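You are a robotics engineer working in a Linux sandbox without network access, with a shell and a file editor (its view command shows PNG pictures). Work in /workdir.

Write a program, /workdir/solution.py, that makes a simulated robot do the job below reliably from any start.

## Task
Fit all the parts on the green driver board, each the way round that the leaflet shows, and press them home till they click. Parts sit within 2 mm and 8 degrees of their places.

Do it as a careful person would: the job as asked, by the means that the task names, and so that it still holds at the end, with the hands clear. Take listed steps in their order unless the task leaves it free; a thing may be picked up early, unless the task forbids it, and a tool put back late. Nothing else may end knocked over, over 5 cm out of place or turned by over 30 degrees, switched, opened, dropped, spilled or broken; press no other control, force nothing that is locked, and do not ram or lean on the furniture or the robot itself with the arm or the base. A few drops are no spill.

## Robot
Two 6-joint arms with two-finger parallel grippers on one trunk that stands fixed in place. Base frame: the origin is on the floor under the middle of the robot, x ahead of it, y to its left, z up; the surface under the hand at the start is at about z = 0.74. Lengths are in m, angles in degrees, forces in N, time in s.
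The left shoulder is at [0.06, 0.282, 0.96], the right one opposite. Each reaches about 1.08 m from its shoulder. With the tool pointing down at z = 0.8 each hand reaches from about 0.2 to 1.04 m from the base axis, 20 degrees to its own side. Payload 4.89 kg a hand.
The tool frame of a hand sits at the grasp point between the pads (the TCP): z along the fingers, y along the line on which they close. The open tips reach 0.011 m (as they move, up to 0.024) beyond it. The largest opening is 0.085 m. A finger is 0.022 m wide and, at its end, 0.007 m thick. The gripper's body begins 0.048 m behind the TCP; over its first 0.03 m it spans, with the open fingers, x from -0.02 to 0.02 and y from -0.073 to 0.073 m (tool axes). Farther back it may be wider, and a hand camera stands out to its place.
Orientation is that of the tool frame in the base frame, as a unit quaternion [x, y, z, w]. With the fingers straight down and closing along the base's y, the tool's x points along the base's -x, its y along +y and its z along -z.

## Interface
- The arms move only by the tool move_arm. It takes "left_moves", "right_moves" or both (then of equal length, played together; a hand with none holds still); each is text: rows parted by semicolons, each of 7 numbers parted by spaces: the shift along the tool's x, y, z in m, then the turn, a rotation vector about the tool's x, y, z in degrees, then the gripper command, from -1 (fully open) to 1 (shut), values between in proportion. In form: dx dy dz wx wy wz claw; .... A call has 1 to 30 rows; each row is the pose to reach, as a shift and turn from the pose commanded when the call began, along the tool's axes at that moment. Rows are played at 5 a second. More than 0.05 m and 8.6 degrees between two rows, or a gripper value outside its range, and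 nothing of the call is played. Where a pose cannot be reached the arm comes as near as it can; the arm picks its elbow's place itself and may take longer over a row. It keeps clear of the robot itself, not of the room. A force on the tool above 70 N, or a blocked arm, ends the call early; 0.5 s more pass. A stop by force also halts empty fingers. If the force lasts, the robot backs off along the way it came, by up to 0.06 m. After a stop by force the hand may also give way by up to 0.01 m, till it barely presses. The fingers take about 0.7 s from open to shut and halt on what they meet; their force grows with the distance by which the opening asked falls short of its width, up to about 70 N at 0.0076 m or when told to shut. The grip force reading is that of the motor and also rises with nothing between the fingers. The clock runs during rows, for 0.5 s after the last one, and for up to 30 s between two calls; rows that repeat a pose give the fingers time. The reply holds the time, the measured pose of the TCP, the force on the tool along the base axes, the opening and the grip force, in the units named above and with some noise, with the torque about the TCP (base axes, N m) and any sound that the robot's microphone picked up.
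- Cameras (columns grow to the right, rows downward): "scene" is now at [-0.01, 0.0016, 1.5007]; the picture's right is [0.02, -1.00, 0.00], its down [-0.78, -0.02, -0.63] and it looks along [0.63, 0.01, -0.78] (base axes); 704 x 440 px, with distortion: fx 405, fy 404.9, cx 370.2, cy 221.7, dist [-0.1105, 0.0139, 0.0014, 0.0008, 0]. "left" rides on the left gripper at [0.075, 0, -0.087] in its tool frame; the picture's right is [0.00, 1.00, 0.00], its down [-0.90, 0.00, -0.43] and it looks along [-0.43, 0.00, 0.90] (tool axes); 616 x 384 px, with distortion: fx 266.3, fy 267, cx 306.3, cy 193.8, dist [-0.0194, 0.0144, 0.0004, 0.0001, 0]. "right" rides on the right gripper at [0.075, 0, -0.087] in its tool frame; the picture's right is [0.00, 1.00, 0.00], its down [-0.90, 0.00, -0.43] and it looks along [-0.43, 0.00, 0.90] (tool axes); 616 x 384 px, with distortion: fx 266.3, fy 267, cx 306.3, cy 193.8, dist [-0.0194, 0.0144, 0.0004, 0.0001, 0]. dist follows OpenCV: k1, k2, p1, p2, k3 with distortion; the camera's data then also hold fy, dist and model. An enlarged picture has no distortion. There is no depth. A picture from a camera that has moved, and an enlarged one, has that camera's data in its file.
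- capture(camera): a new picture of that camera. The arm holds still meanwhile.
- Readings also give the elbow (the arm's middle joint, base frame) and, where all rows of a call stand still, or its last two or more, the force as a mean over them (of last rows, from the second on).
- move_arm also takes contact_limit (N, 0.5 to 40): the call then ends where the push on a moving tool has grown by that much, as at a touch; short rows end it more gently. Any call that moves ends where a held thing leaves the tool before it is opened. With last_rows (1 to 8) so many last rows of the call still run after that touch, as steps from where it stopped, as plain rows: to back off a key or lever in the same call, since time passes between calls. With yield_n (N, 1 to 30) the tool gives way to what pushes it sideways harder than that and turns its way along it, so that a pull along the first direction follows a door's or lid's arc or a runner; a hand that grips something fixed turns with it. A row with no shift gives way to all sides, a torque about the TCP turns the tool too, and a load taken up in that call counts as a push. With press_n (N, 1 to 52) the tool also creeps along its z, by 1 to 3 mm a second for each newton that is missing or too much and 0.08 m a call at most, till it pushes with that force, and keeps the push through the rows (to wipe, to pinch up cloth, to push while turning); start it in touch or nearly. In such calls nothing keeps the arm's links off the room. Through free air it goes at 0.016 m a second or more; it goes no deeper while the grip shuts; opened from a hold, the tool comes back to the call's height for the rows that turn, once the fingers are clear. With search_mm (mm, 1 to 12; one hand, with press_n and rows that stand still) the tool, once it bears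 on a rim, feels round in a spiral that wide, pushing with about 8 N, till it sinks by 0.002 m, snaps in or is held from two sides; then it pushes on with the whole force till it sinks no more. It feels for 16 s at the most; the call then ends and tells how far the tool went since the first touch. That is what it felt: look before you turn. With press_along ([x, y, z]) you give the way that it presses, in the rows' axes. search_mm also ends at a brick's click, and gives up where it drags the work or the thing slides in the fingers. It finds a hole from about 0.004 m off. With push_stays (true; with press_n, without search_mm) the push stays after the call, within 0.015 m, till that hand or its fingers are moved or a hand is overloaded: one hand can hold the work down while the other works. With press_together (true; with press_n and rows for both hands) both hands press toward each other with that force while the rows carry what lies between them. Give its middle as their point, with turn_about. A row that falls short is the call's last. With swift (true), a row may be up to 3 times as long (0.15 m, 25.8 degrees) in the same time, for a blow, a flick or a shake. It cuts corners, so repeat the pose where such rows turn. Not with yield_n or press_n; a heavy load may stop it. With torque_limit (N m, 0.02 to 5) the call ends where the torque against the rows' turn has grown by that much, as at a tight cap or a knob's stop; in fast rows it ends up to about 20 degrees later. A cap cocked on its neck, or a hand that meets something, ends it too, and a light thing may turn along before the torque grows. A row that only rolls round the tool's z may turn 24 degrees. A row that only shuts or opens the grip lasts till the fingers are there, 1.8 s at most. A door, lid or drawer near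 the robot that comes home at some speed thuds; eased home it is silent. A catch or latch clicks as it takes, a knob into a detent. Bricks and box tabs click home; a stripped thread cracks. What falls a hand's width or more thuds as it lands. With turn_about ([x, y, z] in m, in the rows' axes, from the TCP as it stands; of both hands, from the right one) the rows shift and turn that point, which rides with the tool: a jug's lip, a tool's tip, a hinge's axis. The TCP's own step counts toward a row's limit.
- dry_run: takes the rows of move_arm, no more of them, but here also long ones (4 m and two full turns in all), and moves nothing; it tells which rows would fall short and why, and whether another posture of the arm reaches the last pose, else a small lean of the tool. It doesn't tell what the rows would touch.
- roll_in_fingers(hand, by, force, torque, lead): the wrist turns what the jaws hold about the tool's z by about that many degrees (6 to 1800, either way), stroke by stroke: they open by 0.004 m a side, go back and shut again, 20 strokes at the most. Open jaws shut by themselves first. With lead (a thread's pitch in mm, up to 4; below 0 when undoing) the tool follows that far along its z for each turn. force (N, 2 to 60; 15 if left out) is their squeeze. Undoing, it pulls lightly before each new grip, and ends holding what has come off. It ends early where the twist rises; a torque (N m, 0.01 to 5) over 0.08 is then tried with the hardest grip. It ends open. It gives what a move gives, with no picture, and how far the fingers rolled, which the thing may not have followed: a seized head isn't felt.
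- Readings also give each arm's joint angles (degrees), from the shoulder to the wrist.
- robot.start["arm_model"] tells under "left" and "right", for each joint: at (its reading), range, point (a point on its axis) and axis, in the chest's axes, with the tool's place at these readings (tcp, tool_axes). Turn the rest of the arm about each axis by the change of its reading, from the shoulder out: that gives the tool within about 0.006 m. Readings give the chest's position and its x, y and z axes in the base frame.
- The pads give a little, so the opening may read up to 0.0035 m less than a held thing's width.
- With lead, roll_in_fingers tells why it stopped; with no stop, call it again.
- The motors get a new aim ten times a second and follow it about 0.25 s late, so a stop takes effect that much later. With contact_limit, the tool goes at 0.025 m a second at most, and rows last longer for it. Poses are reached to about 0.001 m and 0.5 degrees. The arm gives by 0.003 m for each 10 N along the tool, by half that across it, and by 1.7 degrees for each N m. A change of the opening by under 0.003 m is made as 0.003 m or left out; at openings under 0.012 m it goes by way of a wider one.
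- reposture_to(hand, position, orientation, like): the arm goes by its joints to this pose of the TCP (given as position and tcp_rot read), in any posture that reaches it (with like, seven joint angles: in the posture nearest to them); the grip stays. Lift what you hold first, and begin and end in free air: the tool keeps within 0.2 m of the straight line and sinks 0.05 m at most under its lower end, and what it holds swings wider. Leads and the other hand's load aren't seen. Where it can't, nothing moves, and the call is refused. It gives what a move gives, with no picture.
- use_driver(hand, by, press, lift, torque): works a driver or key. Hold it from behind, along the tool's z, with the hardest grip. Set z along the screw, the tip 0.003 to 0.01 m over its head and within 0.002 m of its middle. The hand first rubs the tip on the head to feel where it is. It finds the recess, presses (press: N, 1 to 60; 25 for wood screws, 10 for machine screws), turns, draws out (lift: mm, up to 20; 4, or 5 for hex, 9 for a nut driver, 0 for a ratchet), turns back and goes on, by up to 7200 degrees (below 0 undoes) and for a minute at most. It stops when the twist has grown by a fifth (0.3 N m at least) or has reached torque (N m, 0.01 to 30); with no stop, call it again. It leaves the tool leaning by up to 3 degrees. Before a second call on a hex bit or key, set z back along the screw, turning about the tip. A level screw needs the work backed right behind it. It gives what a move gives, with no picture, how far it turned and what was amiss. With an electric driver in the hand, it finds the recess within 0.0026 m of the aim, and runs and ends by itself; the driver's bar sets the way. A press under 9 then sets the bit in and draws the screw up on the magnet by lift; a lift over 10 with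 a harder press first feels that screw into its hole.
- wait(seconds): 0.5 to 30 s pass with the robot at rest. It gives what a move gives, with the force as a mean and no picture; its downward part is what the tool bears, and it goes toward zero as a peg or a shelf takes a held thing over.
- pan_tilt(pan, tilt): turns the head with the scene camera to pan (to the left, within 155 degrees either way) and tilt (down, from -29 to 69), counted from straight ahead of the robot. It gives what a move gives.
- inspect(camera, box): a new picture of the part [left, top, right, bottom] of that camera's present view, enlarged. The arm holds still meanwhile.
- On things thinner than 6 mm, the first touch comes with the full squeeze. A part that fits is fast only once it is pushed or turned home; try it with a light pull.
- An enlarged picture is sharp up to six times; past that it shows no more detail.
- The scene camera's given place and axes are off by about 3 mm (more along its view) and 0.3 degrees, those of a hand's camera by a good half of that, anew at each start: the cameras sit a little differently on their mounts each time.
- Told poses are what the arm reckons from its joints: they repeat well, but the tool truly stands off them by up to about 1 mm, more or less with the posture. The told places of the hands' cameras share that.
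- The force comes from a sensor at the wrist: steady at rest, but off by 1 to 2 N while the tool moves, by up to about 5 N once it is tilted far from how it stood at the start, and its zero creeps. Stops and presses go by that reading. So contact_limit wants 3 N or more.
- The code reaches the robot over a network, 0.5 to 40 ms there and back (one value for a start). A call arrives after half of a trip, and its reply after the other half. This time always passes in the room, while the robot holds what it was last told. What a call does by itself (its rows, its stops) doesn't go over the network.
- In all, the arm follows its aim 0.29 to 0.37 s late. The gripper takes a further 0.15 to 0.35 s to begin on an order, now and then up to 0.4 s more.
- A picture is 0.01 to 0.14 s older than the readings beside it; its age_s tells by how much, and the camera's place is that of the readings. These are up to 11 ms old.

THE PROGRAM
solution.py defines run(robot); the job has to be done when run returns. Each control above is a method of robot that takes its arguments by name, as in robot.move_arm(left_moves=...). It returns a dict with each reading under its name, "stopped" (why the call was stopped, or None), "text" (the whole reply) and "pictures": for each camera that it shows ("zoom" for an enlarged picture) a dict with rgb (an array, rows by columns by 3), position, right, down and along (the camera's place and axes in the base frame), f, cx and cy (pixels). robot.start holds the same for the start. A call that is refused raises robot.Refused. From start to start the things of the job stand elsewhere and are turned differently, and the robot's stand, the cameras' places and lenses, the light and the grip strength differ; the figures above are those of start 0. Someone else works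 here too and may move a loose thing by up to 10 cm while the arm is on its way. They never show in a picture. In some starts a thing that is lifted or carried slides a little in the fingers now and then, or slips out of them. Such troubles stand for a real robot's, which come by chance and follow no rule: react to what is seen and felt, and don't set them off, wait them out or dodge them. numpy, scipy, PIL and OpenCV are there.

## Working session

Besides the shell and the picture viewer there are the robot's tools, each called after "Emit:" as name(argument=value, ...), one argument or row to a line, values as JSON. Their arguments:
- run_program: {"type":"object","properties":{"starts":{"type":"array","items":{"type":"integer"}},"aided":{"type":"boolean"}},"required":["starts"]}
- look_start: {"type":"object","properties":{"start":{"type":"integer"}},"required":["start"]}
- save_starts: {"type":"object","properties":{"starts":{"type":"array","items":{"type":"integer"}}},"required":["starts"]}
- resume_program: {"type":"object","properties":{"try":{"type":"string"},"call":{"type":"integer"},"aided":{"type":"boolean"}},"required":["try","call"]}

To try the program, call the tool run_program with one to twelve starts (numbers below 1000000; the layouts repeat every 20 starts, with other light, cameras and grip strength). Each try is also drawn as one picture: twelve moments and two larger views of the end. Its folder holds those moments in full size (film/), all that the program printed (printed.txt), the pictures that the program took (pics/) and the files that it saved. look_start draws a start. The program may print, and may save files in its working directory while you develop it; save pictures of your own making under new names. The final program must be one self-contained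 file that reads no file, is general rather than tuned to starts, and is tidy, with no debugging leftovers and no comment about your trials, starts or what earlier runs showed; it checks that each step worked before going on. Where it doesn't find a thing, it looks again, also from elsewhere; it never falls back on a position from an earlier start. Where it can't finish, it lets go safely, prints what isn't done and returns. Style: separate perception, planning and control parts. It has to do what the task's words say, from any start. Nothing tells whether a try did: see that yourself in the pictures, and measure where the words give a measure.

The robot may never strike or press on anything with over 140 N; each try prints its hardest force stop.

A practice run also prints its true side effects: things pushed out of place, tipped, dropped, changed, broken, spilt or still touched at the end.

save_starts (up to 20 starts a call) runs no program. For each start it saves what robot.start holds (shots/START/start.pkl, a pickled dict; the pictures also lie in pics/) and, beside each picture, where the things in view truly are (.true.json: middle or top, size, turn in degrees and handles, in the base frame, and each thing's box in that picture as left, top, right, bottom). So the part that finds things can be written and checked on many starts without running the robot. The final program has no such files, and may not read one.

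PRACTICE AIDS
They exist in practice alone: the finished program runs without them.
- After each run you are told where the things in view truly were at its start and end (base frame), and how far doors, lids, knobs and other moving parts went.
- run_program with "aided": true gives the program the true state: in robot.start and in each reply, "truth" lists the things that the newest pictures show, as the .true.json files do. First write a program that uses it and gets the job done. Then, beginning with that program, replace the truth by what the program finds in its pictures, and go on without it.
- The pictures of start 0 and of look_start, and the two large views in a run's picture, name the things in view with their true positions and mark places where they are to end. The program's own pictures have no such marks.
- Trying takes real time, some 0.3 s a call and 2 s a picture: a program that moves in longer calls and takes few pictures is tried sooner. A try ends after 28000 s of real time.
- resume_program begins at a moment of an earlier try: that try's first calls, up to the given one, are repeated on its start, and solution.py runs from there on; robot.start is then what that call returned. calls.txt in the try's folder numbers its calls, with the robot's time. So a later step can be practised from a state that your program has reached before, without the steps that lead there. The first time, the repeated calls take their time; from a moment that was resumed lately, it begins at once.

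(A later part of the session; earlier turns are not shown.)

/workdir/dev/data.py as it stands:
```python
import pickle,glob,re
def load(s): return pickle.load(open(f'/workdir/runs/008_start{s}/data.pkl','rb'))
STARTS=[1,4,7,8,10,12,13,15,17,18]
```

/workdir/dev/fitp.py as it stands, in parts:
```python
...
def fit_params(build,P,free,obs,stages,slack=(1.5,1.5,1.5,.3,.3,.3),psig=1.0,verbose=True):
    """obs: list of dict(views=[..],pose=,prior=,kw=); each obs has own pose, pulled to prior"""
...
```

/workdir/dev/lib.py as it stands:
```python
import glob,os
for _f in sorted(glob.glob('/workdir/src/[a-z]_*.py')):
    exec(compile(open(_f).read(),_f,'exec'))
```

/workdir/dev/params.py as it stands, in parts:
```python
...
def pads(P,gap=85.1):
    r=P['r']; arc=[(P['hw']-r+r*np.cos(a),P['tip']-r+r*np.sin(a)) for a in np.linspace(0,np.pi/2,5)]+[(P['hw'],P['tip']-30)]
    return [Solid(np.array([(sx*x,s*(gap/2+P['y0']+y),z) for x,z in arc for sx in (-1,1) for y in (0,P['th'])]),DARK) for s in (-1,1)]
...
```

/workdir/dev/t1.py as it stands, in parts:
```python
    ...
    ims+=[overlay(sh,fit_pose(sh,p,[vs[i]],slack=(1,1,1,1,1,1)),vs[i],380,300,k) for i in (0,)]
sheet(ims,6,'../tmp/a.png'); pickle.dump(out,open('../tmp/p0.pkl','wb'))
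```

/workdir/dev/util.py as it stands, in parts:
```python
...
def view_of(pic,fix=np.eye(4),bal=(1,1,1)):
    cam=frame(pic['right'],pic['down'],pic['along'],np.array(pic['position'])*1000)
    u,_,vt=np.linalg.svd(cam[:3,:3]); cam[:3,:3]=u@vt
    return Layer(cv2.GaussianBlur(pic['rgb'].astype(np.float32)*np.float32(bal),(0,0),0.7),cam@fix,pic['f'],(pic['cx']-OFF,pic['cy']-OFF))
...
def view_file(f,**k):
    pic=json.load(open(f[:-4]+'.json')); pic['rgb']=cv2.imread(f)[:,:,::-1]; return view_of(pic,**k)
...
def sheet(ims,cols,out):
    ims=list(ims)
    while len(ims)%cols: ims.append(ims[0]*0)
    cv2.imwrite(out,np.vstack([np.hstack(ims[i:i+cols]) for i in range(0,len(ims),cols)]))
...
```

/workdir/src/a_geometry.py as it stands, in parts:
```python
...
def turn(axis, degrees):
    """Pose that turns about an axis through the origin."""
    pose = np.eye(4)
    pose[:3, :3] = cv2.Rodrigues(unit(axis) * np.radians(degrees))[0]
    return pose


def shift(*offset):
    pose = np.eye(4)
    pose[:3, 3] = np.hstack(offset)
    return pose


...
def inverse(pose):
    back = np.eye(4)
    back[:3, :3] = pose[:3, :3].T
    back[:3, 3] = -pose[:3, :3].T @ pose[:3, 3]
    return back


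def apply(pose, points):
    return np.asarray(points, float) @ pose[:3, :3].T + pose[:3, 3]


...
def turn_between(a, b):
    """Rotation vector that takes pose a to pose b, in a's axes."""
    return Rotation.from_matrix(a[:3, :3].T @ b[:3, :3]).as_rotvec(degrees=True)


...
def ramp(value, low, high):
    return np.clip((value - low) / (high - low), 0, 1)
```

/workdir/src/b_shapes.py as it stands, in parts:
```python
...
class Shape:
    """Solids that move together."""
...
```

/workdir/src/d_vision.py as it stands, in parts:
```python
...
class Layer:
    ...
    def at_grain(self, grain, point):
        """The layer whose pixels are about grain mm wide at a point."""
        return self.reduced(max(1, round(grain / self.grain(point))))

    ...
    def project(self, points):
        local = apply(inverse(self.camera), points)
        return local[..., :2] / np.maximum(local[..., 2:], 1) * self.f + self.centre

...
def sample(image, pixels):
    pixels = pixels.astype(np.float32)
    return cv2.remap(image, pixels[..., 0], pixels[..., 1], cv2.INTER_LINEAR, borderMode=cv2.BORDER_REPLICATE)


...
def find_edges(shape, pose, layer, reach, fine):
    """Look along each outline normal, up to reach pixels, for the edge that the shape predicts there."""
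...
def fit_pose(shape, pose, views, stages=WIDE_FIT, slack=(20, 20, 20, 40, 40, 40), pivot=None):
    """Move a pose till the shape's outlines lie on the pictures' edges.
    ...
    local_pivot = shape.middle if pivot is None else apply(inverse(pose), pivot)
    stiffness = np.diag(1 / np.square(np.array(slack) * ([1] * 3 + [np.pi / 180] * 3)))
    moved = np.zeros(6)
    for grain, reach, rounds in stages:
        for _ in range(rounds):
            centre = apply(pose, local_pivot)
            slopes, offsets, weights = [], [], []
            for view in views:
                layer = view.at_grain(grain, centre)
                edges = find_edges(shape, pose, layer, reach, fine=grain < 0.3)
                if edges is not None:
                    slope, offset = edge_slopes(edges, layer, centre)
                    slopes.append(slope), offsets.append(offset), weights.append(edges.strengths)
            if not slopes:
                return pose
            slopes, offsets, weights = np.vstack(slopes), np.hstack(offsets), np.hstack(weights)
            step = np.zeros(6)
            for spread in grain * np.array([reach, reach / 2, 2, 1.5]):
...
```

```bash
cd /workdir && sed -i 's/layer = view.at_grain(grain, centre)\n                edges/X/' src/d_vision.py && python - <<'E'
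import re
s=open('src/d_vision.py').read()
s=s.replace("layer = view.at_grain(grain, centre)\n                edges","layer = view.at_grain(grain, apply(pose, shape.middle))\n                edges")
open('src/d_vision.py','w').write(s)
E
cd dev && time python t2.py; cat base0.py e5.py
```

```text
med resid 0.103 {'r': 2.0, 'hw': 10.25, 'tip': 11.0, 'y0': -0.17, 'th': 7.66}
med resid 0.065 {'r': 2.5, 'hw': 10.25, 'tip': 11.0, 'y0': -0.22, 'th': 7.47}
med resid 0.064 {'r': 3.0, 'hw': 10.38, 'tip': 11.0, 'y0': -0.2, 'th': 7.28}
med resid 0.06 {'r': 3.5, 'hw': 10.51, 'tip': 11.0, 'y0': -0.19, 'th': 7.09}
med resid 0.057 {'r': 4.0, 'hw': 10.65, 'tip': 11.0, 'y0': -0.18, 'th': 6.91}
med resid 0.048 {'r': 4.5, 'hw': 10.78, 'tip': 11.0, 'y0': -0.17, 'th': 6.73}
1 left 0.0853 [ 73.8   0.6 -85.9] [ 1.6  -0.23 -0.6 ] [0.   0.02 0.  ]
1 right 0.0853 [ 74.8  -0.7 -88.2] [-0.77 -1.02 -0.1 ] [-0.02 -0.05 -0.05]
4 left 0.0853 [ 75.7  -0.7 -86.1] [-1.09 -0.24  2.21] [ 0.03 -0.   -0.1 ]
4 right 0.0853 [ 75.7   0.6 -88.1] [ 0.1  -0.16 -0.68] [ 0.06 -0.03 -0.01]
7 left 0.0851 [ 75.2   1.  -86. ] [ 1.01 -0.21 -0.64] [-0.14  0.03  0.08]
7 right 0.0851 [ 74.4   0.2 -87.9] [2.22 0.1  2.63] [-0.02  0.06 -0.01]
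8 left 0.0851 [ 75.4   0.7 -86.2] [ 1.56 -0.44  1.91] [ 0.11  0.06 -0.1 ]
8 right 0.0851 [ 74.6   0.8 -87.8] [-1.35  0.19  0.68] [-0.08 -0.05  0.04]
10 left 0.0852 [ 76.1  -0.6 -86.3] [ 0.52 -1.28  1.88] [0.01 0.   0.01]
10 right 0.0852 [ 75.7   0.3 -88. ] [ 0.83 -0.07 -3.62] [-0.06 -0.03  0.14]
12 left 0.0853 [ 75.1  -0.2 -86.4] [ 2.19 -0.77  0.54] [ 0.1   0.05 -0.12]
12 right 0.0853 [ 75.3  -0.5 -87.6] [ 1.62 -0.97  0.03] [ 0.04  0.03 -0.06]
13 left 0.0851 [ 74.2  -0.4 -86.2] [ 2.19  0.07 -2.29] [-0.13  0.    0.12]
13 right 0.0851 [ 75.   -1.5 -88. ] [ 1.19 -1.39  0.93] [0.04 0.05 0.04]
15 left 0.0851 [ 74.5   0.4 -86.1] [-0.19 -0.23  0.12] [-0.03  0.   -0.02]
15 right 0.0851 [ 74.5  -0.7 -88. ] [ 2.49 -1.59  0.61] [ 0.11  0.04 -0.04]
17 left 0.0851 [ 74.2  -0.9 -86. ] [-1.33 -2.25  1.31] [ 0.1   0.03 -0.03]
17 right 0.0851 [ 75.8  -0.2 -88. ] [ 2.53 -0.68 -0.88] [-0.03  0.02  0.06]
18 left 0.0851 [ 74.7  -0.8 -85.5] [-0.6  -0.45  2.08] [ 0.1   0.02 -0.08]
18 right 0.0851 [ 75.9   0.  -88.1] [ 0.43 -0.07  0.05] [ 0.13  0.02 -0.11]
[ 0.7580236  -0.58383843  0.30814087  0.01652853  0.01309928 -0.01026334] [1.27601672 0.63440147 1.5074621  0.0788508  0.03067565 0.07312056]
import numpy as np, cv2, json, pickle, time
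from scipy.spatial.transform import Rotation as Rot

def Rz(a): return Rot.from_euler('z',a,degrees=True).as_matrix()
def Ry(a): return Rot.from_euler('y',a,degrees=True).as_matrix()
def Rx(a): return Rot.from_euler('x',a,degrees=True).as_matrix()
DOWN=np.diag([-1.,1.,-1.])
class Arm:
    def __init__(s,robot,side):
        s.r=robot; s.side=side; s.claw=-1.; s.take(robot.start); s.sync()
    def take(s,rep):
        s.rep=rep
        s.p=np.array(rep[s.side+'_position']); s.R=Rot.from_quat(rep[s.side+'_tcp_rot']).as_matrix()
        s.f=np.array(rep[s.side+'_wrist_force']); s.gap=rep[s.side+'_finger_gap']; s.q=rep[s.side+'_joint angles']
    def sync(s): s.cp=s.p.copy(); s.cR=s.R.copy()
    def go(s,p=None,R=None,claw=None,step=0.04,astep=7.5,hold=1,**kw):
        p=s.p.copy() if p is None else np.array(p,float); R=s.R.copy() if R is None else R
        if claw is not None: s.claw=claw
        while True:
            d=s.R.T@(p-s.p); w=Rot.from_matrix(s.R.T@R).as_rotvec(degrees=True)
            n=max(1,int(np.ceil(max(np.linalg.norm(d)/step,np.linalg.norm(w)/astep))))
            m=min(n,30-hold)
            fr=[(i+1)/n for i in range(m)]+[m/n]*hold
            rows='; '.join(' '.join('%.5f'%v for v in [*(d*t),*(w*t),s.claw]) for t in fr)
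            rep=s.r.move_arm(**{s.side+'_moves':rows},**kw); s.take(rep)
            if rep['stopped']:
                print('STOP',rep['stopped']); return rep
            if m==n: return rep
    def grip(s,claw,n=1):
        s.claw=claw
        rep=s.r.move_arm(**{s.side+'_moves':'; '.join(['0 0 0 0 0 0 %.4f'%claw]*n)}); s.take(rep); return rep
    def wait(s,t=0.5):
        rep=s.r.wait(seconds=t); s.take(rep); return rep
def save(name,pic):
    cv2.imwrite(name+'.png',pic['rgb'][:,:,::-1])
    json.dump({k:(v.tolist() if hasattr(v,'tolist') else v) for k,v in pic.items() if k!='rgb'},open(name+'.json','w'))
CAM_T=np.array([0.075,0,-0.087])
def cam_tool_R():
    a=np.radians(25.5); return np.array([[0,-np.cos(a),-np.sin(a)],[1,0,0],[0,-np.sin(a),np.cos(a)]])
def look_pose(target,dist,yaw,lean,roll=0):
    """tool pose with the camera's axis through target; lean = forward lean of the camera axis from straight down"""
    R=Rz(yaw)@Rx(roll)@Ry(25.5-lean)@DOWN
    along=R@cam_tool_R()[:,2]
    return np.array(target)-along*dist-R@CAM_T,R
def zoom_at(robot,arm,target,w=103):
    Rc=arm.R@cam_tool_R(); c=Rc.T@(np.array(target)-(arm.p+arm.R@CAM_T))
    u=306.3+266.3*c[0]/c[2]; v=193.8+267*c[1]/c[2]; h=w*384/616
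    box=[int(u-w/2),int(v-h/2),int(u-w/2)+w,int(v-h/2)+int(h)]
    return robot.inspect(camera=arm.side,box=box)['pictures']['zoom']
def both(robot,L,R,pl,pr,Rl=DOWN,Rr=DOWN,hold=1):
    seg=[]
    for A,p,Q in ((L,pl,Rl),(R,pr,Rr)):
        seg.append((A.R.T@(np.array(p)-A.p),Rot.from_matrix(A.R.T@Q).as_rotvec(degrees=True)))
    n=int(np.ceil(max(max(np.linalg.norm(d)/0.048,np.linalg.norm(w)/8.4) for d,w in seg)))
    fr=[(i+1)/n for i in range(n)]+[1]*hold
    rows=['; '.join(' '.join('%.5f'%v for v in [*(d*t),*(w*t),A.claw]) for t in fr) for A,(d,w) in zip((L,R),seg)]
    rep=robot.move_arm(left_moves=rows[0],right_moves=rows[1]); L.take(rep); R.take(rep)
def run(robot):
    t0=time.time(); print('begin',t0)
    L=Arm(robot,'left'); R=Arm(robot,'right')
    things={}; log=[]
    def keep(tag,A,rep):
        pic=rep['pictures'].get('zoom') or rep['pictures'][A.side]
        for t in rep.get('truth',[]):
            if 'shirt' not in t['name'] or 'size' in t: things[(t['name'],tuple(t['centre']))]=t
        log.append(dict(tag=tag,side=A.side,pic=pic,p=A.p.copy(),R=A.R.copy(),gap=A.gap))
    for i,x in enumerate((0.45,0.72)):
        both(robot,L,R,[x,0.23,1.03],[x,-0.17,1.03])
        for A in (L,R):
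            keep(f'survey{i}',A,robot.capture(camera=A.side))
            for b in ([0,20,330,226],[286,20,616,226]): keep(f'surveyz{i}',A,robot.inspect(camera=A.side,box=b))
        if i==0:
            for A in (L,R):
                for b in ([130,215,250,290],[365,215,485,290]): keep('fingers',A,robot.inspect(camera=A.side,box=b))
    board=[t for t in things.values() if t['name']=='green driver board'][0]['centre']
    L.claw=R.claw=-0.1
    parts=[t for t in things.values() if max(t['size'])<0.05]
    for A,O in ((L,R),(R,L)):
        sg=1 if A is L else -1
        both(robot,L,R,*[[board[0]-0.02,board[1],0.93],[0.5,-sg*0.42,1.05]][::sg])
        for b in ([180,40,436,200],): keep('board',A,robot.inspect(camera=A.side,box=b))
        keep('board',A,robot.capture(camera=A.side))
        mine=[t for t in parts if (t['centre'][1]>board[1]-0.03)==(A is L)]
        k=0
        while mine:
            t=min(mine,key=lambda t:np.linalg.norm(np.array(t['centre'])-A.p)); mine.remove(t); c=np.array(t['centre'])
            for dy in ((-0.035,0.035) if k%2==0 else (0.035,-0.035)):
                Q=Rz(-dy*1400)@DOWN
                A.go(c+[0,0,0.075]+Q@[0.01,0,0],Q,step=0.048,astep=8.4,hold=0)
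                Rc=A.R@cam_tool_R(); q=Rc.T@(c-(A.p+A.R@CAM_T)); u=306.3+266.3*q[0]/q[2]; v=193.8+267*q[1]/q[2]
                w=140 if 'controller' in t['name'] else 112
                keep(t,A,robot.inspect(camera=A.side,box=[int(u-w/2),int(v-w*.31),int(u+w/2),int(v+w*.31)]))
            k+=1
        A.go(A.p+[0,0,0.1],hold=0)
    pickle.dump(dict(log=log,things=list(things.values())),open('data.pkl','wb'))
    print('end',time.time(),time.time()-t0,len(parts))
real	0m5.577s
user	0m5.737s
sys	0m0.895s
```

View /workdir/tmp/a.png

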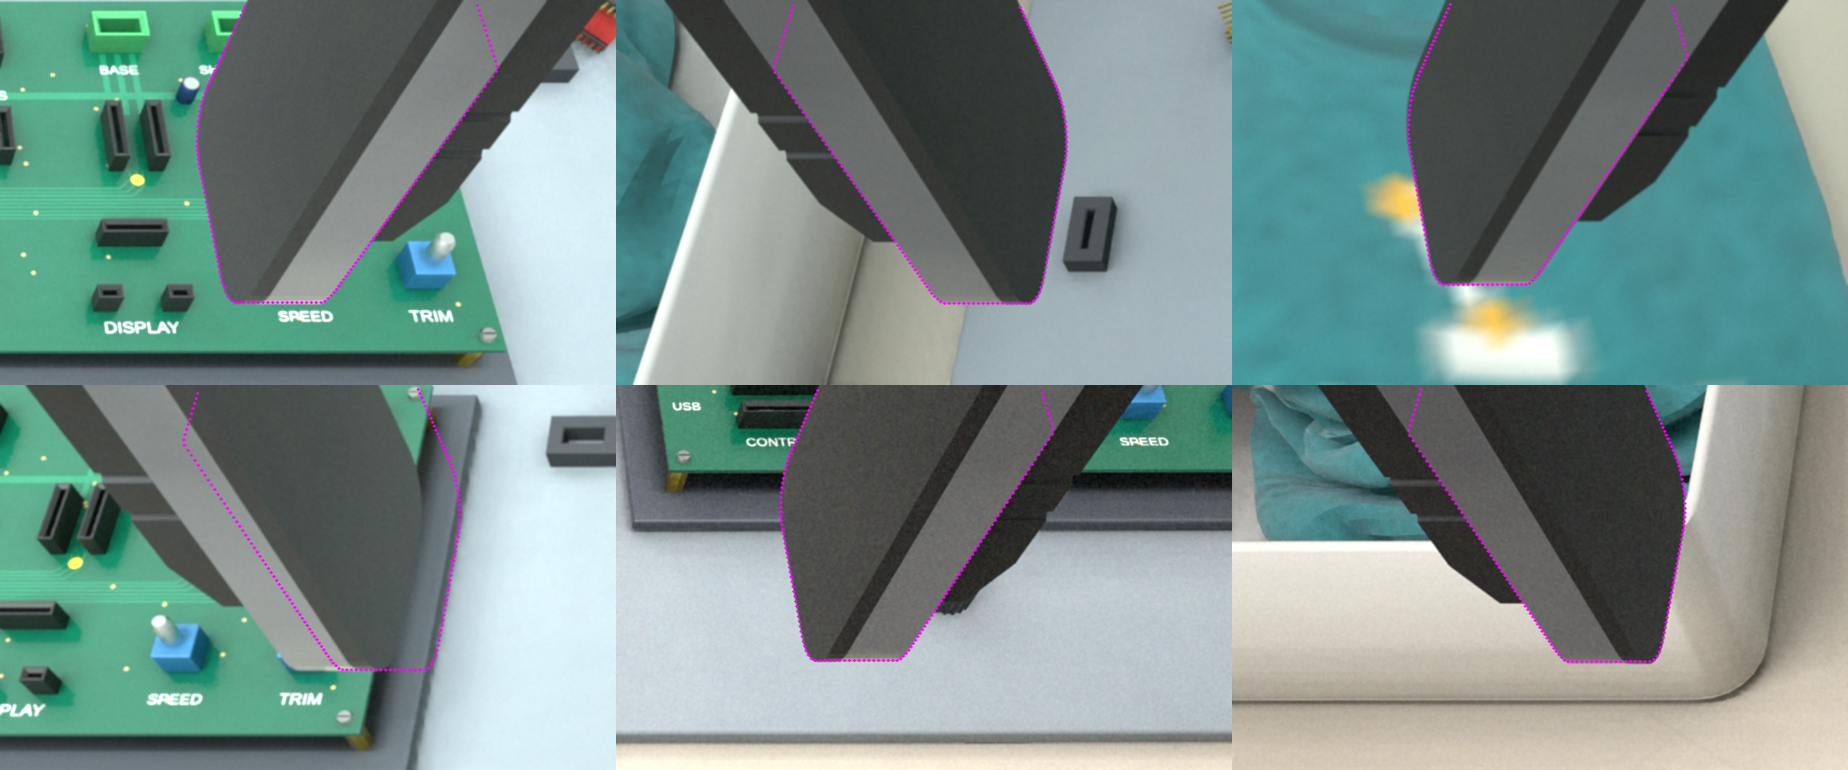

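```bash
cd /workdir/dev && cat > t2.py <<'E'
from fitp import *
from params import *
from data import *
pads.P.update(r=5,hw=11,th=6.6,y0=-0.15)
obs=[]
def support(sh,p,vs):
    t=0
    for v in vs:
        L=v.at_grain(0.2,apply(p,sh.middle)); e=find_edges(sh,p,L,4,True)
        t+=(np.exp(-(e.offsets/1.5)**2)*ramp(e.strengths,0.03,0.15)).mean()/2
    return t
for s in STARTS:
    d=load(s)
    for side in ('left','right'):
        es=[e for e in d['log'] if e['tag']=='fingers' and e['side']==side]
        tool=np.eye(4); tool[:3,:3]=es[0]['R']; tool[:3,3]=es[0]['p']*1000
        vs=[view_of(e['pic']) for e in es]
        for v in vs: v.camera=inverse(tool)@v.camera
        sh=Shape(pads(pads.P,85.1))
        c=[]
        for dy in (0,-2.5,2.5):
          for dz in (0,-2.5,2.5):
            p=fit_pose(sh,shift(0,dy,dz),vs,stages=((0.7,6,3),(0.35,5,2),(0.12,5,3)),slack=(3,3,3,.2,.2,.2),pivot=vs[0].camera[:3,3]+[0,dy,dz])
            c.append((support(sh,p,vs),p))
        p=max(c,key=lambda c:c[0])[1]
        obs.append(dict(views=vs,pose=p,prior=np.eye(4),pivot=vs[0].camera[:3,3],kw=dict(gap=85.1),s=s,side=side,gap=np.round([x[0] for x in c],2)))
P=dict(pads.P)
for r in (4,4.5,5,5.5,6,7):
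    P['r']=r; P=fit_params(pads,P,['th','hw','y0'],obs,[(0.12,5)]*3,slack=(2,2,2,.2,.2,.2))
P['r']=5; P=fit_params(pads,P,['th','hw','y0'],obs,[(0.12,5)]*3,slack=(2,2,2,.2,.2,.2))
for o in obs: print(o['s'],o['side'],o['gap'],(apply(o['pose'],o['pivot'])-o['pivot']).round(2),turn_between(np.eye(4),o['pose']).round(2))
D=np.array([np.r_[apply(o['pose'],o['pivot'])-o['pivot'],turn_between(np.eye(4),o['pose'])] for o in obs]); print(D.mean(0),D.std(0))
import pickle; pickle.dump({(o['s'],o['side']):o['pose'] for o in obs},open('../tmp/cal.pkl','wb'))
E
time python t2.py
```

```text
med resid 0.035 {'r': 4.0, 'hw': 10.65, 'tip': 11.0, 'y0': -0.3, 'th': 6.83}
med resid 0.027 {'r': 4.5, 'hw': 10.78, 'tip': 11.0, 'y0': -0.27, 'th': 6.66}
med resid 0.028 {'r': 5.0, 'hw': 10.92, 'tip': 11.0, 'y0': -0.24, 'th': 6.5}
med resid 0.04 {'r': 5.5, 'hw': 11.05, 'tip': 11.0, 'y0': -0.23, 'th': 6.33}
med resid 0.052 {'r': 6.0, 'hw': 11.18, 'tip': 11.0, 'y0': -0.23, 'th': 6.16}
med resid 0.068 {'r': 7.0, 'hw': 11.44, 'tip': 11.0, 'y0': -0.17, 'th': 5.84}
med resid 0.035 {'r': 5.0, 'hw': 10.98, 'tip': 11.0, 'y0': -0.13, 'th': 6.45}
1 left [0.73 0.73 0.43 0.73 0.72 0.37 0.42 0.38 0.44] [ 1.68 -0.19 -0.5 ] [0.01 0.01 0.02]
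1 right [0.42 0.46 0.41 0.42 0.34 0.41 0.34 0.58 0.36] [ 1.89  0.81 -4.01] [ 0.05 -0.03 -0.07]
4 left [0.86 0.86 0.87 0.86 0.47 0.87 0.86 0.47 0.86] [-0.97 -0.23  2.3 ] [ 0.04 -0.01 -0.09]
4 right [0.87 0.87 0.86 0.86 0.87 0.86 0.87 0.87 0.86] [ 0.2  -0.16 -0.6 ] [ 0.06 -0.04 -0.01]
7 left [0.67 0.67 0.67 0.36 0.67 0.44 0.48 0.41 0.53] [ 1.12 -0.18 -0.54] [-0.14  0.01  0.1 ]
7 right [0.21 0.29 0.23 0.29 0.26 0.54 0.34 0.32 0.24] [-1.69  0.32  2.6 ] [ 0.12 -0.01 -0.15]
8 left [0.32 0.4  0.31 0.41 0.51 0.32 0.31 0.36 0.76] [-1.16  1.06  6.01] [-0.02  0.04  0.02]
8 right [0.47 0.27 0.38 0.34 0.39 0.42 0.47 0.72 0.47] [ 0.29  1.23 -1.68] [-0.1  -0.02  0.08]
10 left [0.85 0.85 0.84 0.85 0.85 0.85 0.85 0.46 0.85] [ 0.62 -1.26  1.96] [ 0.01 -0.01  0.01]
10 right [0.88 0.88 0.88 0.88 0.88 0.51 0.88 0.88 0.51] [ 0.94 -0.07 -3.52] [-0.07 -0.04  0.14]
12 left [0.68 0.36 0.37 0.68 0.26 0.66 0.44 0.39 0.44] [ 2.29 -0.73  0.66] [ 0.09  0.04 -0.09]
12 right [0.69 0.69 0.26 0.44 0.25 0.4  0.35 0.35 0.28] [ 0.61 -0.31 -1.43] [ 0.   -0.02 -0.02]
13 left [0.25 0.51 0.43 0.22 0.37 0.38 0.43 0.43 0.45] [-4.59 -0.08 -2.15] [-0.15 -0.08  0.09]
13 right [0.65 0.35 0.65 0.65 0.65 0.65 0.33 0.42 0.29] [ 0.72 -1.84  1.89] [-0.01  0.03  0.03]
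15 left [0.68 0.68 0.66 0.69 0.25 0.68 0.67 0.39 0.43] [-0.08 -0.23  0.24] [-0.02  0.   -0.02]
15 right [0.2  0.32 0.2  0.2  0.2  0.2  0.25 0.39 0.1 ] [ 0.64  0.05 -2.87] [ 0.16 -0.01 -0.07]
17 left [0.7  0.25 0.22 0.7  0.29 0.7  0.37 0.47 0.23] [-1.22 -2.22  1.42] [ 0.1   0.02 -0.01]
17 right [0.58 0.58 0.57 0.37 0.31 0.39 0.41 0.3  0.42] [-4.45 -0.8  -0.62] [-0.08 -0.05  0.08]
18 left [0.63 0.27 0.62 0.34 0.31 0.62 0.36 0.23 0.62] [-0.5  -0.42  2.19] [ 0.11  0.02 -0.06]
18 right [0.6  0.6  0.6  0.59 0.25 0.42 0.61 0.26 0.6 ] [ 0.52 -0.08  0.14] [ 0.12  0.01 -0.11]
[-0.15676532 -0.26707997  0.07337505  0.01406955 -0.00697378 -0.00602011] [1.77604564 0.82364142 2.35004972 0.08645092 0.03059084 0.07724422]
real	0m10.706s
user	0m9.512s
sys	0m0.852s
```

```bash
cd /workdir/dev && cat e2.py e3.py; ls ../runs; ls ../runs/004_start0 ../runs/004_start0/pics | head -120 | tr '\n' ' '; ls ../runs/003_start0 ../runs/003_start0/pics | tr '\n' ' '; cat ../shots/0/*/*.true.json 2>/dev/null | head -5; ls ../shots/0 ../shots/0/*
```

```text
def run(robot):
    L=Arm(robot,'left'); R=Arm(robot,'right')
    rep=R.go([0.45,-0.4,1.05])
    p,Rr=look_pose([0.875,0.055,0.82],0.25,0,55)
    L.go(p+[0,0,0.03],Rr); L.go(p,Rr)
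    print(L.p,p,L.q)
    rep=robot.capture(camera='left')
    for y in (-0.05,0.05,0.15):
        for x,z in ((0.85,0.775),(0.88,0.83),(0.91,0.885)):
            zoom_at(robot,L,[x,y,z],130)
    # board close-ups
    for y in (0.135,0.055,-0.025):
        for x in (0.615,0.665,0.71):
            p,Rr=look_pose([x,y,0.77],0.2,0,0)
            L.go(p,Rr,hold=1); zoom_at(robot,L,[x,y,0.77],120)
def run(robot):
    L=Arm(robot,'left'); R=Arm(robot,'right')
    rep=R.go([0.45,-0.45,1.05])
    def views(A,name,t,vs):
        for yaw,lean in vs:
            p,Rr=look_pose(t,0.18,yaw,lean)
            A.go([A.cp[0],A.cp[1],max(A.cp[2],0.88)])
            A.go([p[0],p[1],0.88],Rr)
            A.go(p,Rr,hold=2); pic=zoom_at(robot,A,t,100); save(f'v_{name}_{yaw}_{lean}',pic)
            if np.linalg.norm(A.p-p)>0.003: print(name,yaw,lean,A.p,p,A.q)
    V=[(0,0),(0,58),(-70,58),(-140,58),(-70,25),(70,58),(140,58),(70,25)]
    views(L,'ctrl',[0.502,0.258,0.755],V)
    views(L,'disp',[0.484,0.167,0.746],V)
    views(L,'orange',[0.626,0.207,0.753],V)
    views(L,'relay',[0.696,0.218,0.756],V)
    views(L,'fuse',[0.705,0.36,0.75],[(0,0),(0,58),(70,58),(70,25),(140,50)])
    L.go(L.cp+[0,0,0.15]); L.go([0.45,0.45,1.05],DOWN)
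    views(R,'red',[0.685,-0.128,0.755],V)
    views(R,'green',[0.749,-0.125,0.754],V)
    views(R,'red2',[0.766,-0.179,0.755],V)
    views(R,'green2',[0.816,-0.214,0.754],V[:5])
    views(R,'knob',[0.527,-0.044,0.755],V[:3])
002_start1
003_start0
004_start0
005_start0
006_start0
007_start1
007_start17
007_start4
008_start1
008_start10
008_start12
008_start13
008_start15
008_start17
008_start18
008_start4
008_start7
008_start8
../runs/004_start0: calls.txt film film.png pics printed.txt solution.py  ../runs/004_start0/pics: 000_left.json 000_left.png 000_right.json 000_right.png 000_scene.json 000_scene.png 005_left.json 005_left.png 006_zoom.json 006_zoom.png 007_zoom.json 007_zoom.png 008_zoom.json 008_zoom.png 009_zoom.json 009_zoom.png 010_zoom.json 010_zoom.png 011_zoom.json 011_zoom.png 012_zoom.json 012_zoom.png 013_zoom.json 013_zoom.png 014_zoom.json 014_zoom.png 016_zoom.json 016_zoom.png 018_zoom.json 018_zoom.png 021_zoom.json 021_zoom.png 023_zoom.json 023_zoom.png 025_zoom.json 025_zoom.png 027_zoom.json 027_zoom.png 030_zoom.json 030_zoom.png 032_zoom.json 032_zoom.png 034_zoom.json 034_zoom.png ../runs/003_start0: calls.txt film film.png pics printed.txt solution.py  ../runs/003_start0/pics: 000_left.json 000_left.png 000_right.json 000_right.png 000_scene.json 000_scene.png 002_zoom.json 002_zoom.png 006_left.json 006_left.png 008_left.json 008_left.png 009_zoom.json 009_zoom.png 010_zoom.json 010_zoom.png 011_zoom.json 011_zoom.png 012_zoom.json 012_zoom.png {"time_s": 0.0, "things": [{"name": "controller module", "centre": [0.502, 0.258, 0.755], "size": [0.045, 0.018, 0.014], "yaw": -17.0, "tilt": 0, "foot_top_z": [0.748, 0.762], "box": [272, 47, 295, 90]}, {"name": "red driver module", "centre": [0.685, -0.128, 0.755], "size": [0.016, 0.021, 0.022], "yaw":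 110.0, "tilt": 106, "foot_top_z": [0.745, 0.766], "box": [23, 193, 52, 209]}, {"name": "red driver module", "centre": [0.794, -0.024, 0.755], "size": [0.016, 0.021, 0.022], "yaw": 119.0, "tilt": 106, "foot_top_z": [0.745, 0.766], "box": [115, 250, 136, 265]}, {"name": "red driver module", "centre": [0.766, -0.179, 0.755], "size": [0.016, 0.021, 0.022], "yaw": 72.0, "tilt": 106, "foot_top_z": [0.745, 0.766], "box": [16, 235, 40, 251]}, {"name": "display module", "centre": [0.484, 0.167, 0.746], "size": [0.028, 0.028, 0.012], "yaw": -105.0, "tilt": 0, "foot_top_z": [0.74, 0.752], "box": [198, 39, 223, 69]}, {"name": "blue relay", "centre": [0.696, 0.218, 0.756], "size": [0.016, 0.019, 0.024], "yaw": 76.0, "tilt": 90, "foot_top_z": [0.748, 0.764], "box": [253, 197, 270, 214]}, {"name": "blue relay", "centre": [0.77, 0.28, 0.756], "size": [0.016, 0.019, 0.024], "yaw": 128.0, "tilt": 90, "foot_top_z": [0.748, 0.764], "box": [293, 237, 310, 255]}, {"name": "yellow blade fuse", "centre": [0.705, 0.36, 0.75], "size": [0.019, 0.005, 0.019], "yaw": 103.0, "tilt": 87, "foot_top_z": [0.747, 0.753], "box": [345, 204, 359, 217]}, {"name": "green terminal plug", "centre": [0.749, -0.125, 0.754], "size": [0.015, 0.012, 0.02], "yaw": -36.0, "tilt": 90, "foot_top_z": [0.748, 0.76], "box": [48, 225, 66, 240]}, {"name": "green terminal plug", "centre": [0.786, 0.034, 0.754], "size": [0.015, 0.012, 0.02], "yaw": -151.0, "tilt": 90, "foot_top_z": [0.748, 0.76], "box": [151, 244, 167, 257]}, {"name": "green terminal plug", "centre": [0.816, -0.214, 0.754], "size": [0.015, 0.012, 0.02], "yaw": -129.0, "tilt": 90, "foot_top_z": [0.748, 0.76], "box": [14, 258, 31, 271]}, {"name": "orange terminal plug", "centre": [0.626, 0.207, 0.753], "size": [0.01, 0.012, 0.02], "yaw": 66.0, "tilt": 90, "foot_top_z":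 [0.748, 0.758], "box": [243, 156, 258, 169]}, {"name": "black knob", "centre": [0.527, -0.044, 0.755], "size": [0.017, 0.017, 0.015], "yaw": -117.0, "tilt": 0, "foot_top_z": [0.748, 0.763], "box": [39, 83, 63, 98]}, {"name": "black knob", "centre": [0.419, -0.05, 0.747], "size": [0.017, 0.017, 0.015], "yaw": 174.0, "tilt": 0, "foot_top_z": [0.74, 0.755]}, {"name": "teal t-shirt", "centre": [0.655, 0.529, 0.779], "corners": [[0.57, 0.568, 0.754], [0.587, 0.421, 0.748], [0.755, 0.501, 0.75], [0.719, 0.63, 0.752]], "top_z": 0.871, "own_corners": [[0.65, 0.449, 0.746], [0.632, 0.524, 0.745], [0.753, 0.546, 0.745], [0.582, 0.468, 0.747]], "lies_open": 0.17, "neck": [0.708, 0.621, 0.746], "box": [403, 118, 559, 250]}, {"name": "white basket", "centre": [0.665, 0.52, 0.78], "size": [0.3, 0.23, 0.08], "yaw": 0.0, "tilt": 0, "foot_top_z": [0.74, 0.82], "box": [373, 80, 619, 294]}]}{"time_s": 0.0, "things": [{"name": "controller module", "centre": [0.502, 0.258, 0.755], "size": [0.045, 0.018, 0.014], "yaw": -17.0, "tilt": 0, "foot_top_z": [0.748, 0.762], "box": [548, 72, 583, 107]}, {"name": "red driver module", "centre": [0.685, -0.128, 0.755], "size": [0.016, 0.021, 0.022], "yaw": 110.0, "tilt": 106, "foot_top_z": [0.745, 0.766], "box": [296, 194, 311, 208]}, {"name": "red driver module", "centre": [0.794, -0.024, 0.755], "size": [0.016, 0.021, 0.022], "yaw": 119.0, "tilt": 106, "foot_top_z": [0.745, 0.766], "box": [349, 245, 364, 258]}, {"name": "red driver module", "centre": [0.766, -0.179, 0.755], "size": [0.016, 0.021, 0.022], "yaw": 72.0, "tilt": 106, "foot_top_z": [0.745, 0.766], "box": [270, 231, 283, 245]}, {"name": "display module", "centre": [0.484, 0.167, 0.746], "size": [0.028, 0.028, 0.012], "yaw": -105.0, "tilt": 0, "foot_top_z": [0.74, 0.752], "box": [489, 65, 518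, 90]}, {"name": "blue relay", "centre": [0.696, 0.218, 0.756], "size": [0.016, 0.019, 0.024], "yaw": 76.0, "tilt": 90, "foot_top_z": [0.748, 0.764], "box": [485, 199, 505, 213]}, {"name": "blue relay", "centre": [0.77, 0.28, 0.756], "size": [0.016, 0.019, 0.024], "yaw": 128.0, "tilt": 90, "foot_top_z": [0.748, 0.764], "box": [506, 233, 526, 249]}, {"name": "yellow blade fuse", "centre": [0.705, 0.36, 0.75], "size": [0.019, 0.005, 0.019], "yaw": 103.0, "tilt": 87, "foot_top_z": [0.747, 0.753], "box": [564, 204, 578, 216]}, {"name": "green terminal plug", "centre": [0.749, -0.125, 0.754], "size": [0.015, 0.012, 0.02], "yaw": -36.0, "tilt": 90, "foot_top_z": [0.748, 0.76], "box": [299, 223, 311, 235]}, {"name": "green terminal plug", "centre": [0.786, 0.034, 0.754], "size": [0.015, 0.012, 0.02], "yaw": -151.0, "tilt": 90, "foot_top_z": [0.748, 0.76], "box": [381, 240, 394, 251]}, {"name": "green terminal plug", "centre": [0.816, -0.214, 0.754], "size": [0.015, 0.012, 0.02], "yaw": -129.0, "tilt": 90, "foot_top_z": [0.748, 0.76], "box": [254, 251, 267, 263]}, {"name": "orange terminal plug", "centre": [0.626, 0.207, 0.753], "size": [0.01, 0.012, 0.02], "yaw": 66.0, "tilt": 90, "foot_top_z": [0.748, 0.758], "box": [493, 163, 509, 174]}, {"name": "black knob", "centre": [0.527, -0.044, 0.755], "size": [0.017, 0.017, 0.015], "yaw": -117.0, "tilt": 0, "foot_top_z": [0.748, 0.763], "box": [352, 101, 365, 113]}, {"name": "black knob", "centre": [0.419, -0.05, 0.747], "size": [0.017, 0.017, 0.015], "yaw": 174.0, "tilt": 0, "foot_top_z": [0.74, 0.755], "box": [353, 16, 368, 32]}, {"name": "teal t-shirt", "centre": [0.655, 0.529, 0.779], "corners": [[0.57, 0.568, 0.754], [0.587, 0.421, 0.748], [0.755, 0.501, 0.75], [0.719, 0.63, 0.752]], "top_z": 0.871, "own_corners": [[0.65, 0.449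, 0.746], [0.632, 0.524, 0.745], [0.753, 0.546, 0.745], [0.582, 0.468, 0.747]], "lies_open": 0.17, "neck": [0.708, 0.621, 0.746]}, {"name": "white basket", "centre": [0.665, 0.52, 0.78], "size": [0.3, 0.23, 0.08], "yaw": 0.0, "tilt": 0, "foot_top_z": [0.74, 0.82], "box": [570, 163, 619, 284]}]}{"time_s": 0.0, "things": [{"name": "controller module", "centre": [0.502, 0.258, 0.755], "size": [0.045, 0.018, 0.014], "yaw": -17.0, "tilt": 0, "foot_top_z": [0.748, 0.762], "box": [254, 241, 270, 259]}, {"name": "red driver module", "centre": [0.685, -0.128, 0.755], "size": [0.016, 0.021, 0.022], "yaw": 110.0, "tilt": 106, "foot_top_z": [0.745, 0.766], "box": [422, 188, 434, 198]}, {"name": "red driver module", "centre": [0.794, -0.024, 0.755], "size": [0.016, 0.021, 0.022], "yaw": 119.0, "tilt": 106, "foot_top_z": [0.745, 0.766], "box": [382, 159, 392, 168]}, {"name": "red driver module", "centre": [0.766, -0.179, 0.755], "size": [0.016, 0.021, 0.022], "yaw": 72.0, "tilt": 106, "foot_top_z": [0.745, 0.766], "box": [441, 168, 451, 177]}, {"name": "display module", "centre": [0.484, 0.167, 0.746], "size": [0.028, 0.028, 0.012], "yaw": -105.0, "tilt": 0, "foot_top_z": [0.74, 0.752], "box": [294, 253, 309, 268]}, {"name": "blue relay", "centre": [0.696, 0.218, 0.756], "size": [0.016, 0.019, 0.024], "yaw": 76.0, "tilt": 90, "foot_top_z": [0.748, 0.764], "box": [287, 183, 299, 194]}, {"name": "blue relay", "centre": [0.77, 0.28, 0.756], "size": [0.016, 0.019, 0.024], "yaw": 128.0, "tilt": 90, "foot_top_z": [0.748, 0.764], "box": [269, 163, 280, 173]}, {"name": "yellow blade fuse", "centre": [0.705, 0.36, 0.75], "size": [0.019, 0.005, 0.019], "yaw": 103.0, "tilt": 87, "foot_top_z": [0.747, 0.753], "box": [236, 183, 244, 190]}, {"name": "green terminal plug", "centre": [0.749, -0.125,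 0.754], "size": [0.015, 0.012, 0.02], "yaw": -36.0, "tilt": 90, "foot_top_z": [0.748, 0.76], "box": [421, 174, 430, 181]}, {"name": "green terminal plug", "centre": [0.786, 0.034, 0.754], "size": [0.015, 0.012, 0.02], "yaw": -151.0, "tilt": 90, "foot_top_z": [0.748, 0.76], "box": [361, 163, 370, 170]}, {"name": "green terminal plug", "centre": [0.816, -0.214, 0.754], "size": [0.015, 0.012, 0.02], "yaw": -129.0, "tilt": 90, "foot_top_z": [0.748, 0.76], "box": [453, 157, 460, 165]}, {"name": "orange terminal plug", "centre": [0.626, 0.207, 0.753], "size": [0.01, 0.012, 0.02], "yaw": 66.0, "tilt": 90, "foot_top_z": [0.748, 0.758], "box": [289, 207, 297, 214]}, {"name": "black knob", "centre": [0.527, -0.044, 0.755], "size": [0.017, 0.017, 0.015], "yaw": -117.0, "tilt": 0, "foot_top_z": [0.748, 0.763], "box": [392, 239, 400, 249]}, {"name": "black knob", "centre": [0.419, -0.05, 0.747], "size": [0.017, 0.017, 0.015], "yaw": 174.0, "tilt": 0, "foot_top_z": [0.74, 0.755], "box": [395, 284, 404, 294]}, {"name": "teal t-shirt", "centre": [0.655, 0.529, 0.779], "corners": [[0.57, 0.568, 0.754], [0.587, 0.421, 0.748], [0.755, 0.501, 0.75], [0.719, 0.63, 0.752]], "top_z": 0.871, "own_corners": [[0.65, 0.449, 0.746], [0.632, 0.524, 0.745], [0.753, 0.546, 0.745], [0.582, 0.468, 0.747]], "lies_open": 0.17, "neck": [0.708, 0.621, 0.746], "box": [134, 156, 204, 226]}, {"name": "white basket", "centre": [0.665, 0.52, 0.78], "size": [0.3, 0.23, 0.08], "yaw": 0.0, "tilt": 0, "foot_top_z": [0.74, 0.82], "box": [102, 138, 233, 247]}]}../shots/0/start.pkl

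../shots/0:
pics
start.pkl

../shots/0/pics:
000_left.json
000_left.png
000_left.true.json
000_right.json
000_right.png
000_right.true.json
000_scene.json
000_scene.png
000_scene.true.json
```

View /workdir/start0/pics/000_right.png

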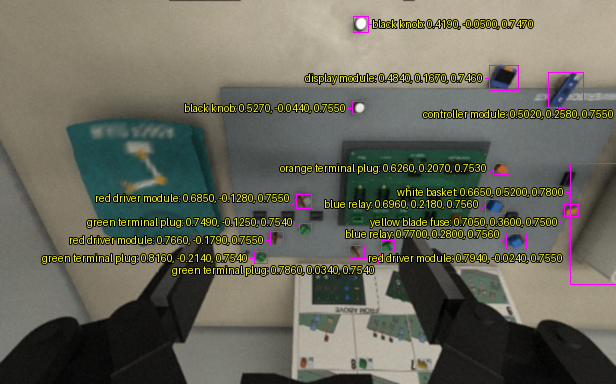

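```bash
cd /workdir/dev && cat > ortho.py <<'E'
from util import *
import glob
def ortho(vs,B,z,x0,x1,y0,y1,res):
    xs=np.arange(x0,x1,res); ys=np.arange(y1,y0,-res); G=np.dstack([*np.meshgrid(xs,ys),np.full((len(ys),len(xs)),z)])
    W=apply(B,G); best=np.full(G.shape[:2],1e9); out=np.zeros(G.shape,np.float32)
    for v in vs:
        p=v.project(W); d=np.abs((p-v.size/2)/v.size).max(2); m=(d<best)&(d<0.5); im=sample(v.rgb,p); out[m]=im[m]; best[m]=d[m]
    out=np.clip(255*(out/np.percentile(out,99.5))**0.7,0,255).astype(np.uint8)[:,:,::-1].copy()
    for x in range(int(np.ceil(x0/10))*10,int(x1),10):
        u=int((x-x0)/res); cv2.line(out,(u,0),(u,10),(0,255,255)); cv2.putText(out,str(x),(u-10,22),0,0.35,(0,255,255))
        for y in range(int(np.ceil(y0/10))*10,int(y1),10): cv2.circle(out,(u,int((y1-y)/res)),1,(255,0,255),-1)
    for y in range(int(np.ceil(y0/10))*10,int(y1),10):
        v=int((y1-y)/res); cv2.line(out,(0,v),(10,v),(0,255,255)); cv2.putText(out,str(y),(12,v+4),0,0.35,(0,255,255))
    return out
if __name__=='__main__':
    vs=[view_file(f) for f in sorted(glob.glob('../runs/004_start0/pics/0[123]*zoom.png')) if int(f.split('/')[-1][:3])>15]
    B=shift(660,55,740)@turn(Z,-90)
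    cv2.imwrite('../tmp/a.png',ortho(vs,B,36,-125,125,-85,85,0.16))
E
python ortho.py
```

```text
(no output)
```

View /workdir/tmp/a.png

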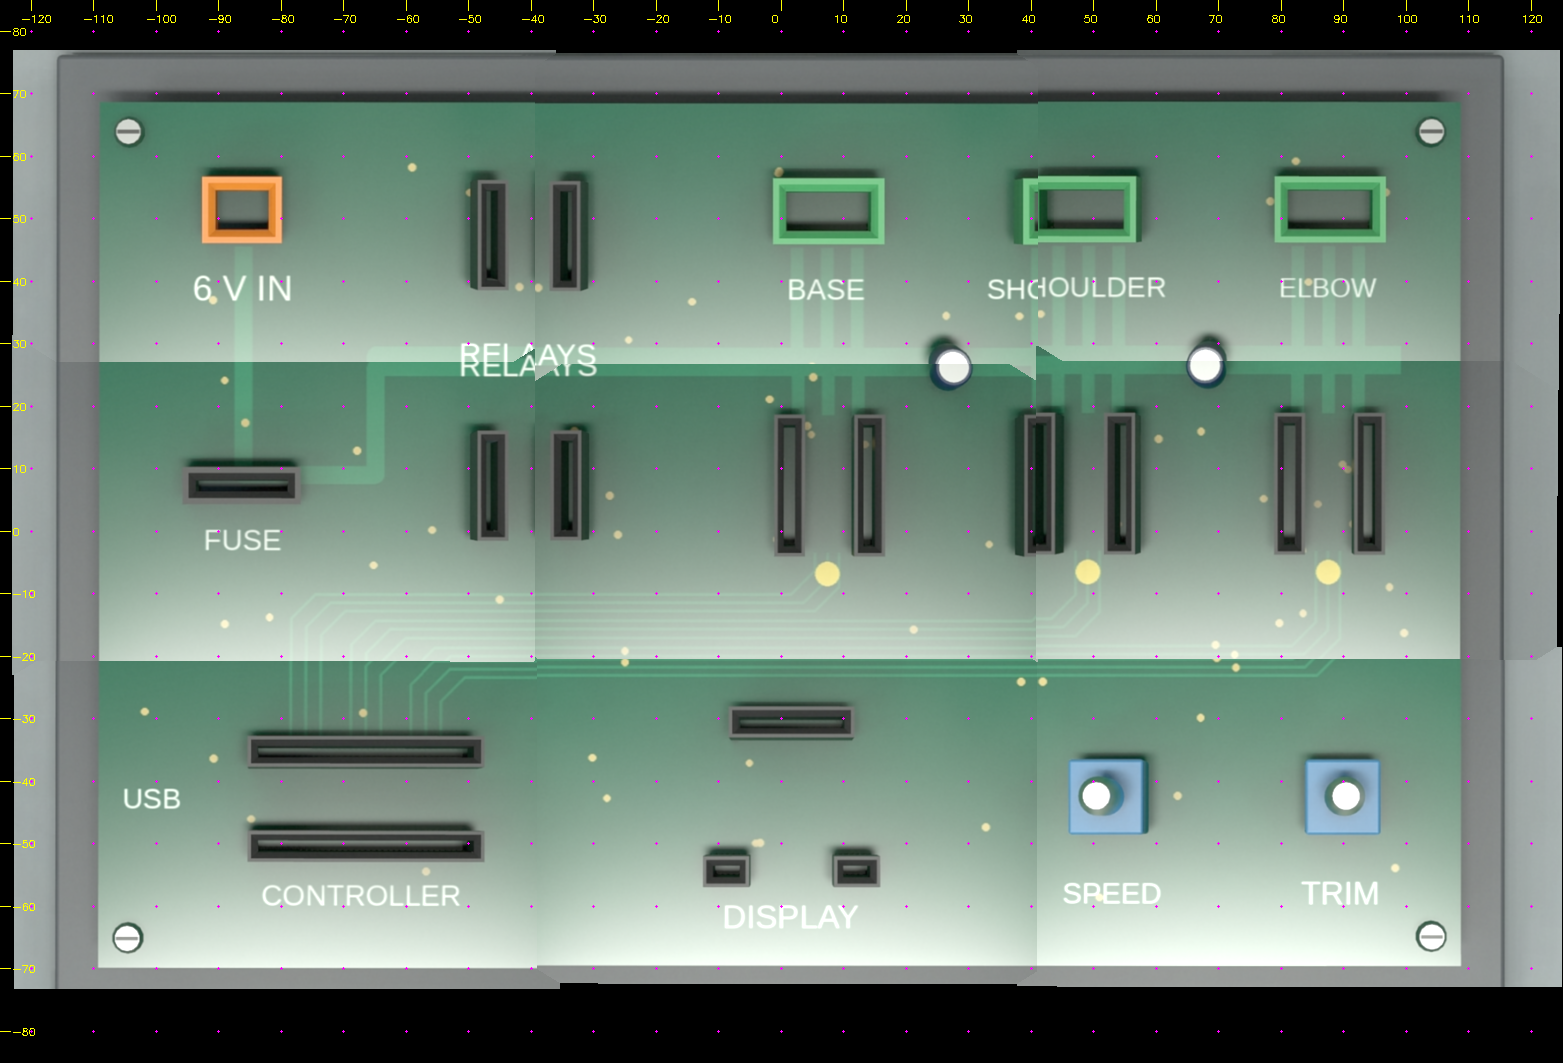

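```bash
cd /workdir/dev && cat > t3.py <<'E'
from ortho import *
from data import *
import pickle
cal=pickle.load(open('../tmp/cal.pkl','rb'))
ims=[]
for s in STARTS:
    d=load(s); b=[t for t in d['things'] if t['name']=='green driver board'][0]
    print(s,b['centre'],b['size'],b['yaw'],b.get('foot_top_z'),[ (t['name'],t['centre'],t.get('size'),t.get('yaw')) for t in d['things'] if t['name'] in('work board',)][:1])
    B=shift(b['centre'][0]*1000,b['centre'][1]*1000,740)@turn(Z,-90)
    vs=[view_of(e['pic']) for e in d['log'] if e['tag']=='surveyz1']
    ims.append(ortho(vs,B,20,-330,330,-80,110,0.75))
sheet(ims,2,'../tmp/a.png')
print(set(t['name'] for t in d['things']))
E
python t3.py
```

```text
1 [0.66, 0.105, 0.767] [0.24, 0.16, 0.038] -90.0 [0.748, 0.785] []
4 [0.76, 0.005, 0.767] [0.24, 0.16, 0.038] -90.0 [0.748, 0.785] []
7 [0.66, 0.105, 0.767] [0.24, 0.16, 0.038] -90.0 [0.748, 0.785] []
8 [0.71, 0.105, 0.767] [0.24, 0.16, 0.038] -90.0 [0.748, 0.785] []
10 [0.76, -0.045, 0.767] [0.24, 0.16, 0.038] -90.0 [0.748, 0.785] []
12 [0.61, 0.105, 0.767] [0.24, 0.16, 0.038] -90.0 [0.748, 0.785] []
13 [0.66, 0.005, 0.767] [0.24, 0.16, 0.038] -90.0 [0.748, 0.785] []
15 [0.66, 0.005, 0.767] [0.24, 0.16, 0.038] -90.0 [0.748, 0.785] []
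17 [0.61, -0.045, 0.767] [0.24, 0.16, 0.038] -90.0 [0.748, 0.785] []
18 [0.61, 0.005, 0.767] [0.24, 0.16, 0.038] -90.0 [0.748, 0.785] []
{'green driver board', 'yellow blade fuse', 'display module', 'green terminal plug', 'driver board leaflet', 'red driver module', 'controller module', 'blue relay', 'black knob', 'grey work board', 'folded teal t-shirt', 'white basket', 'orange terminal plug'}
```

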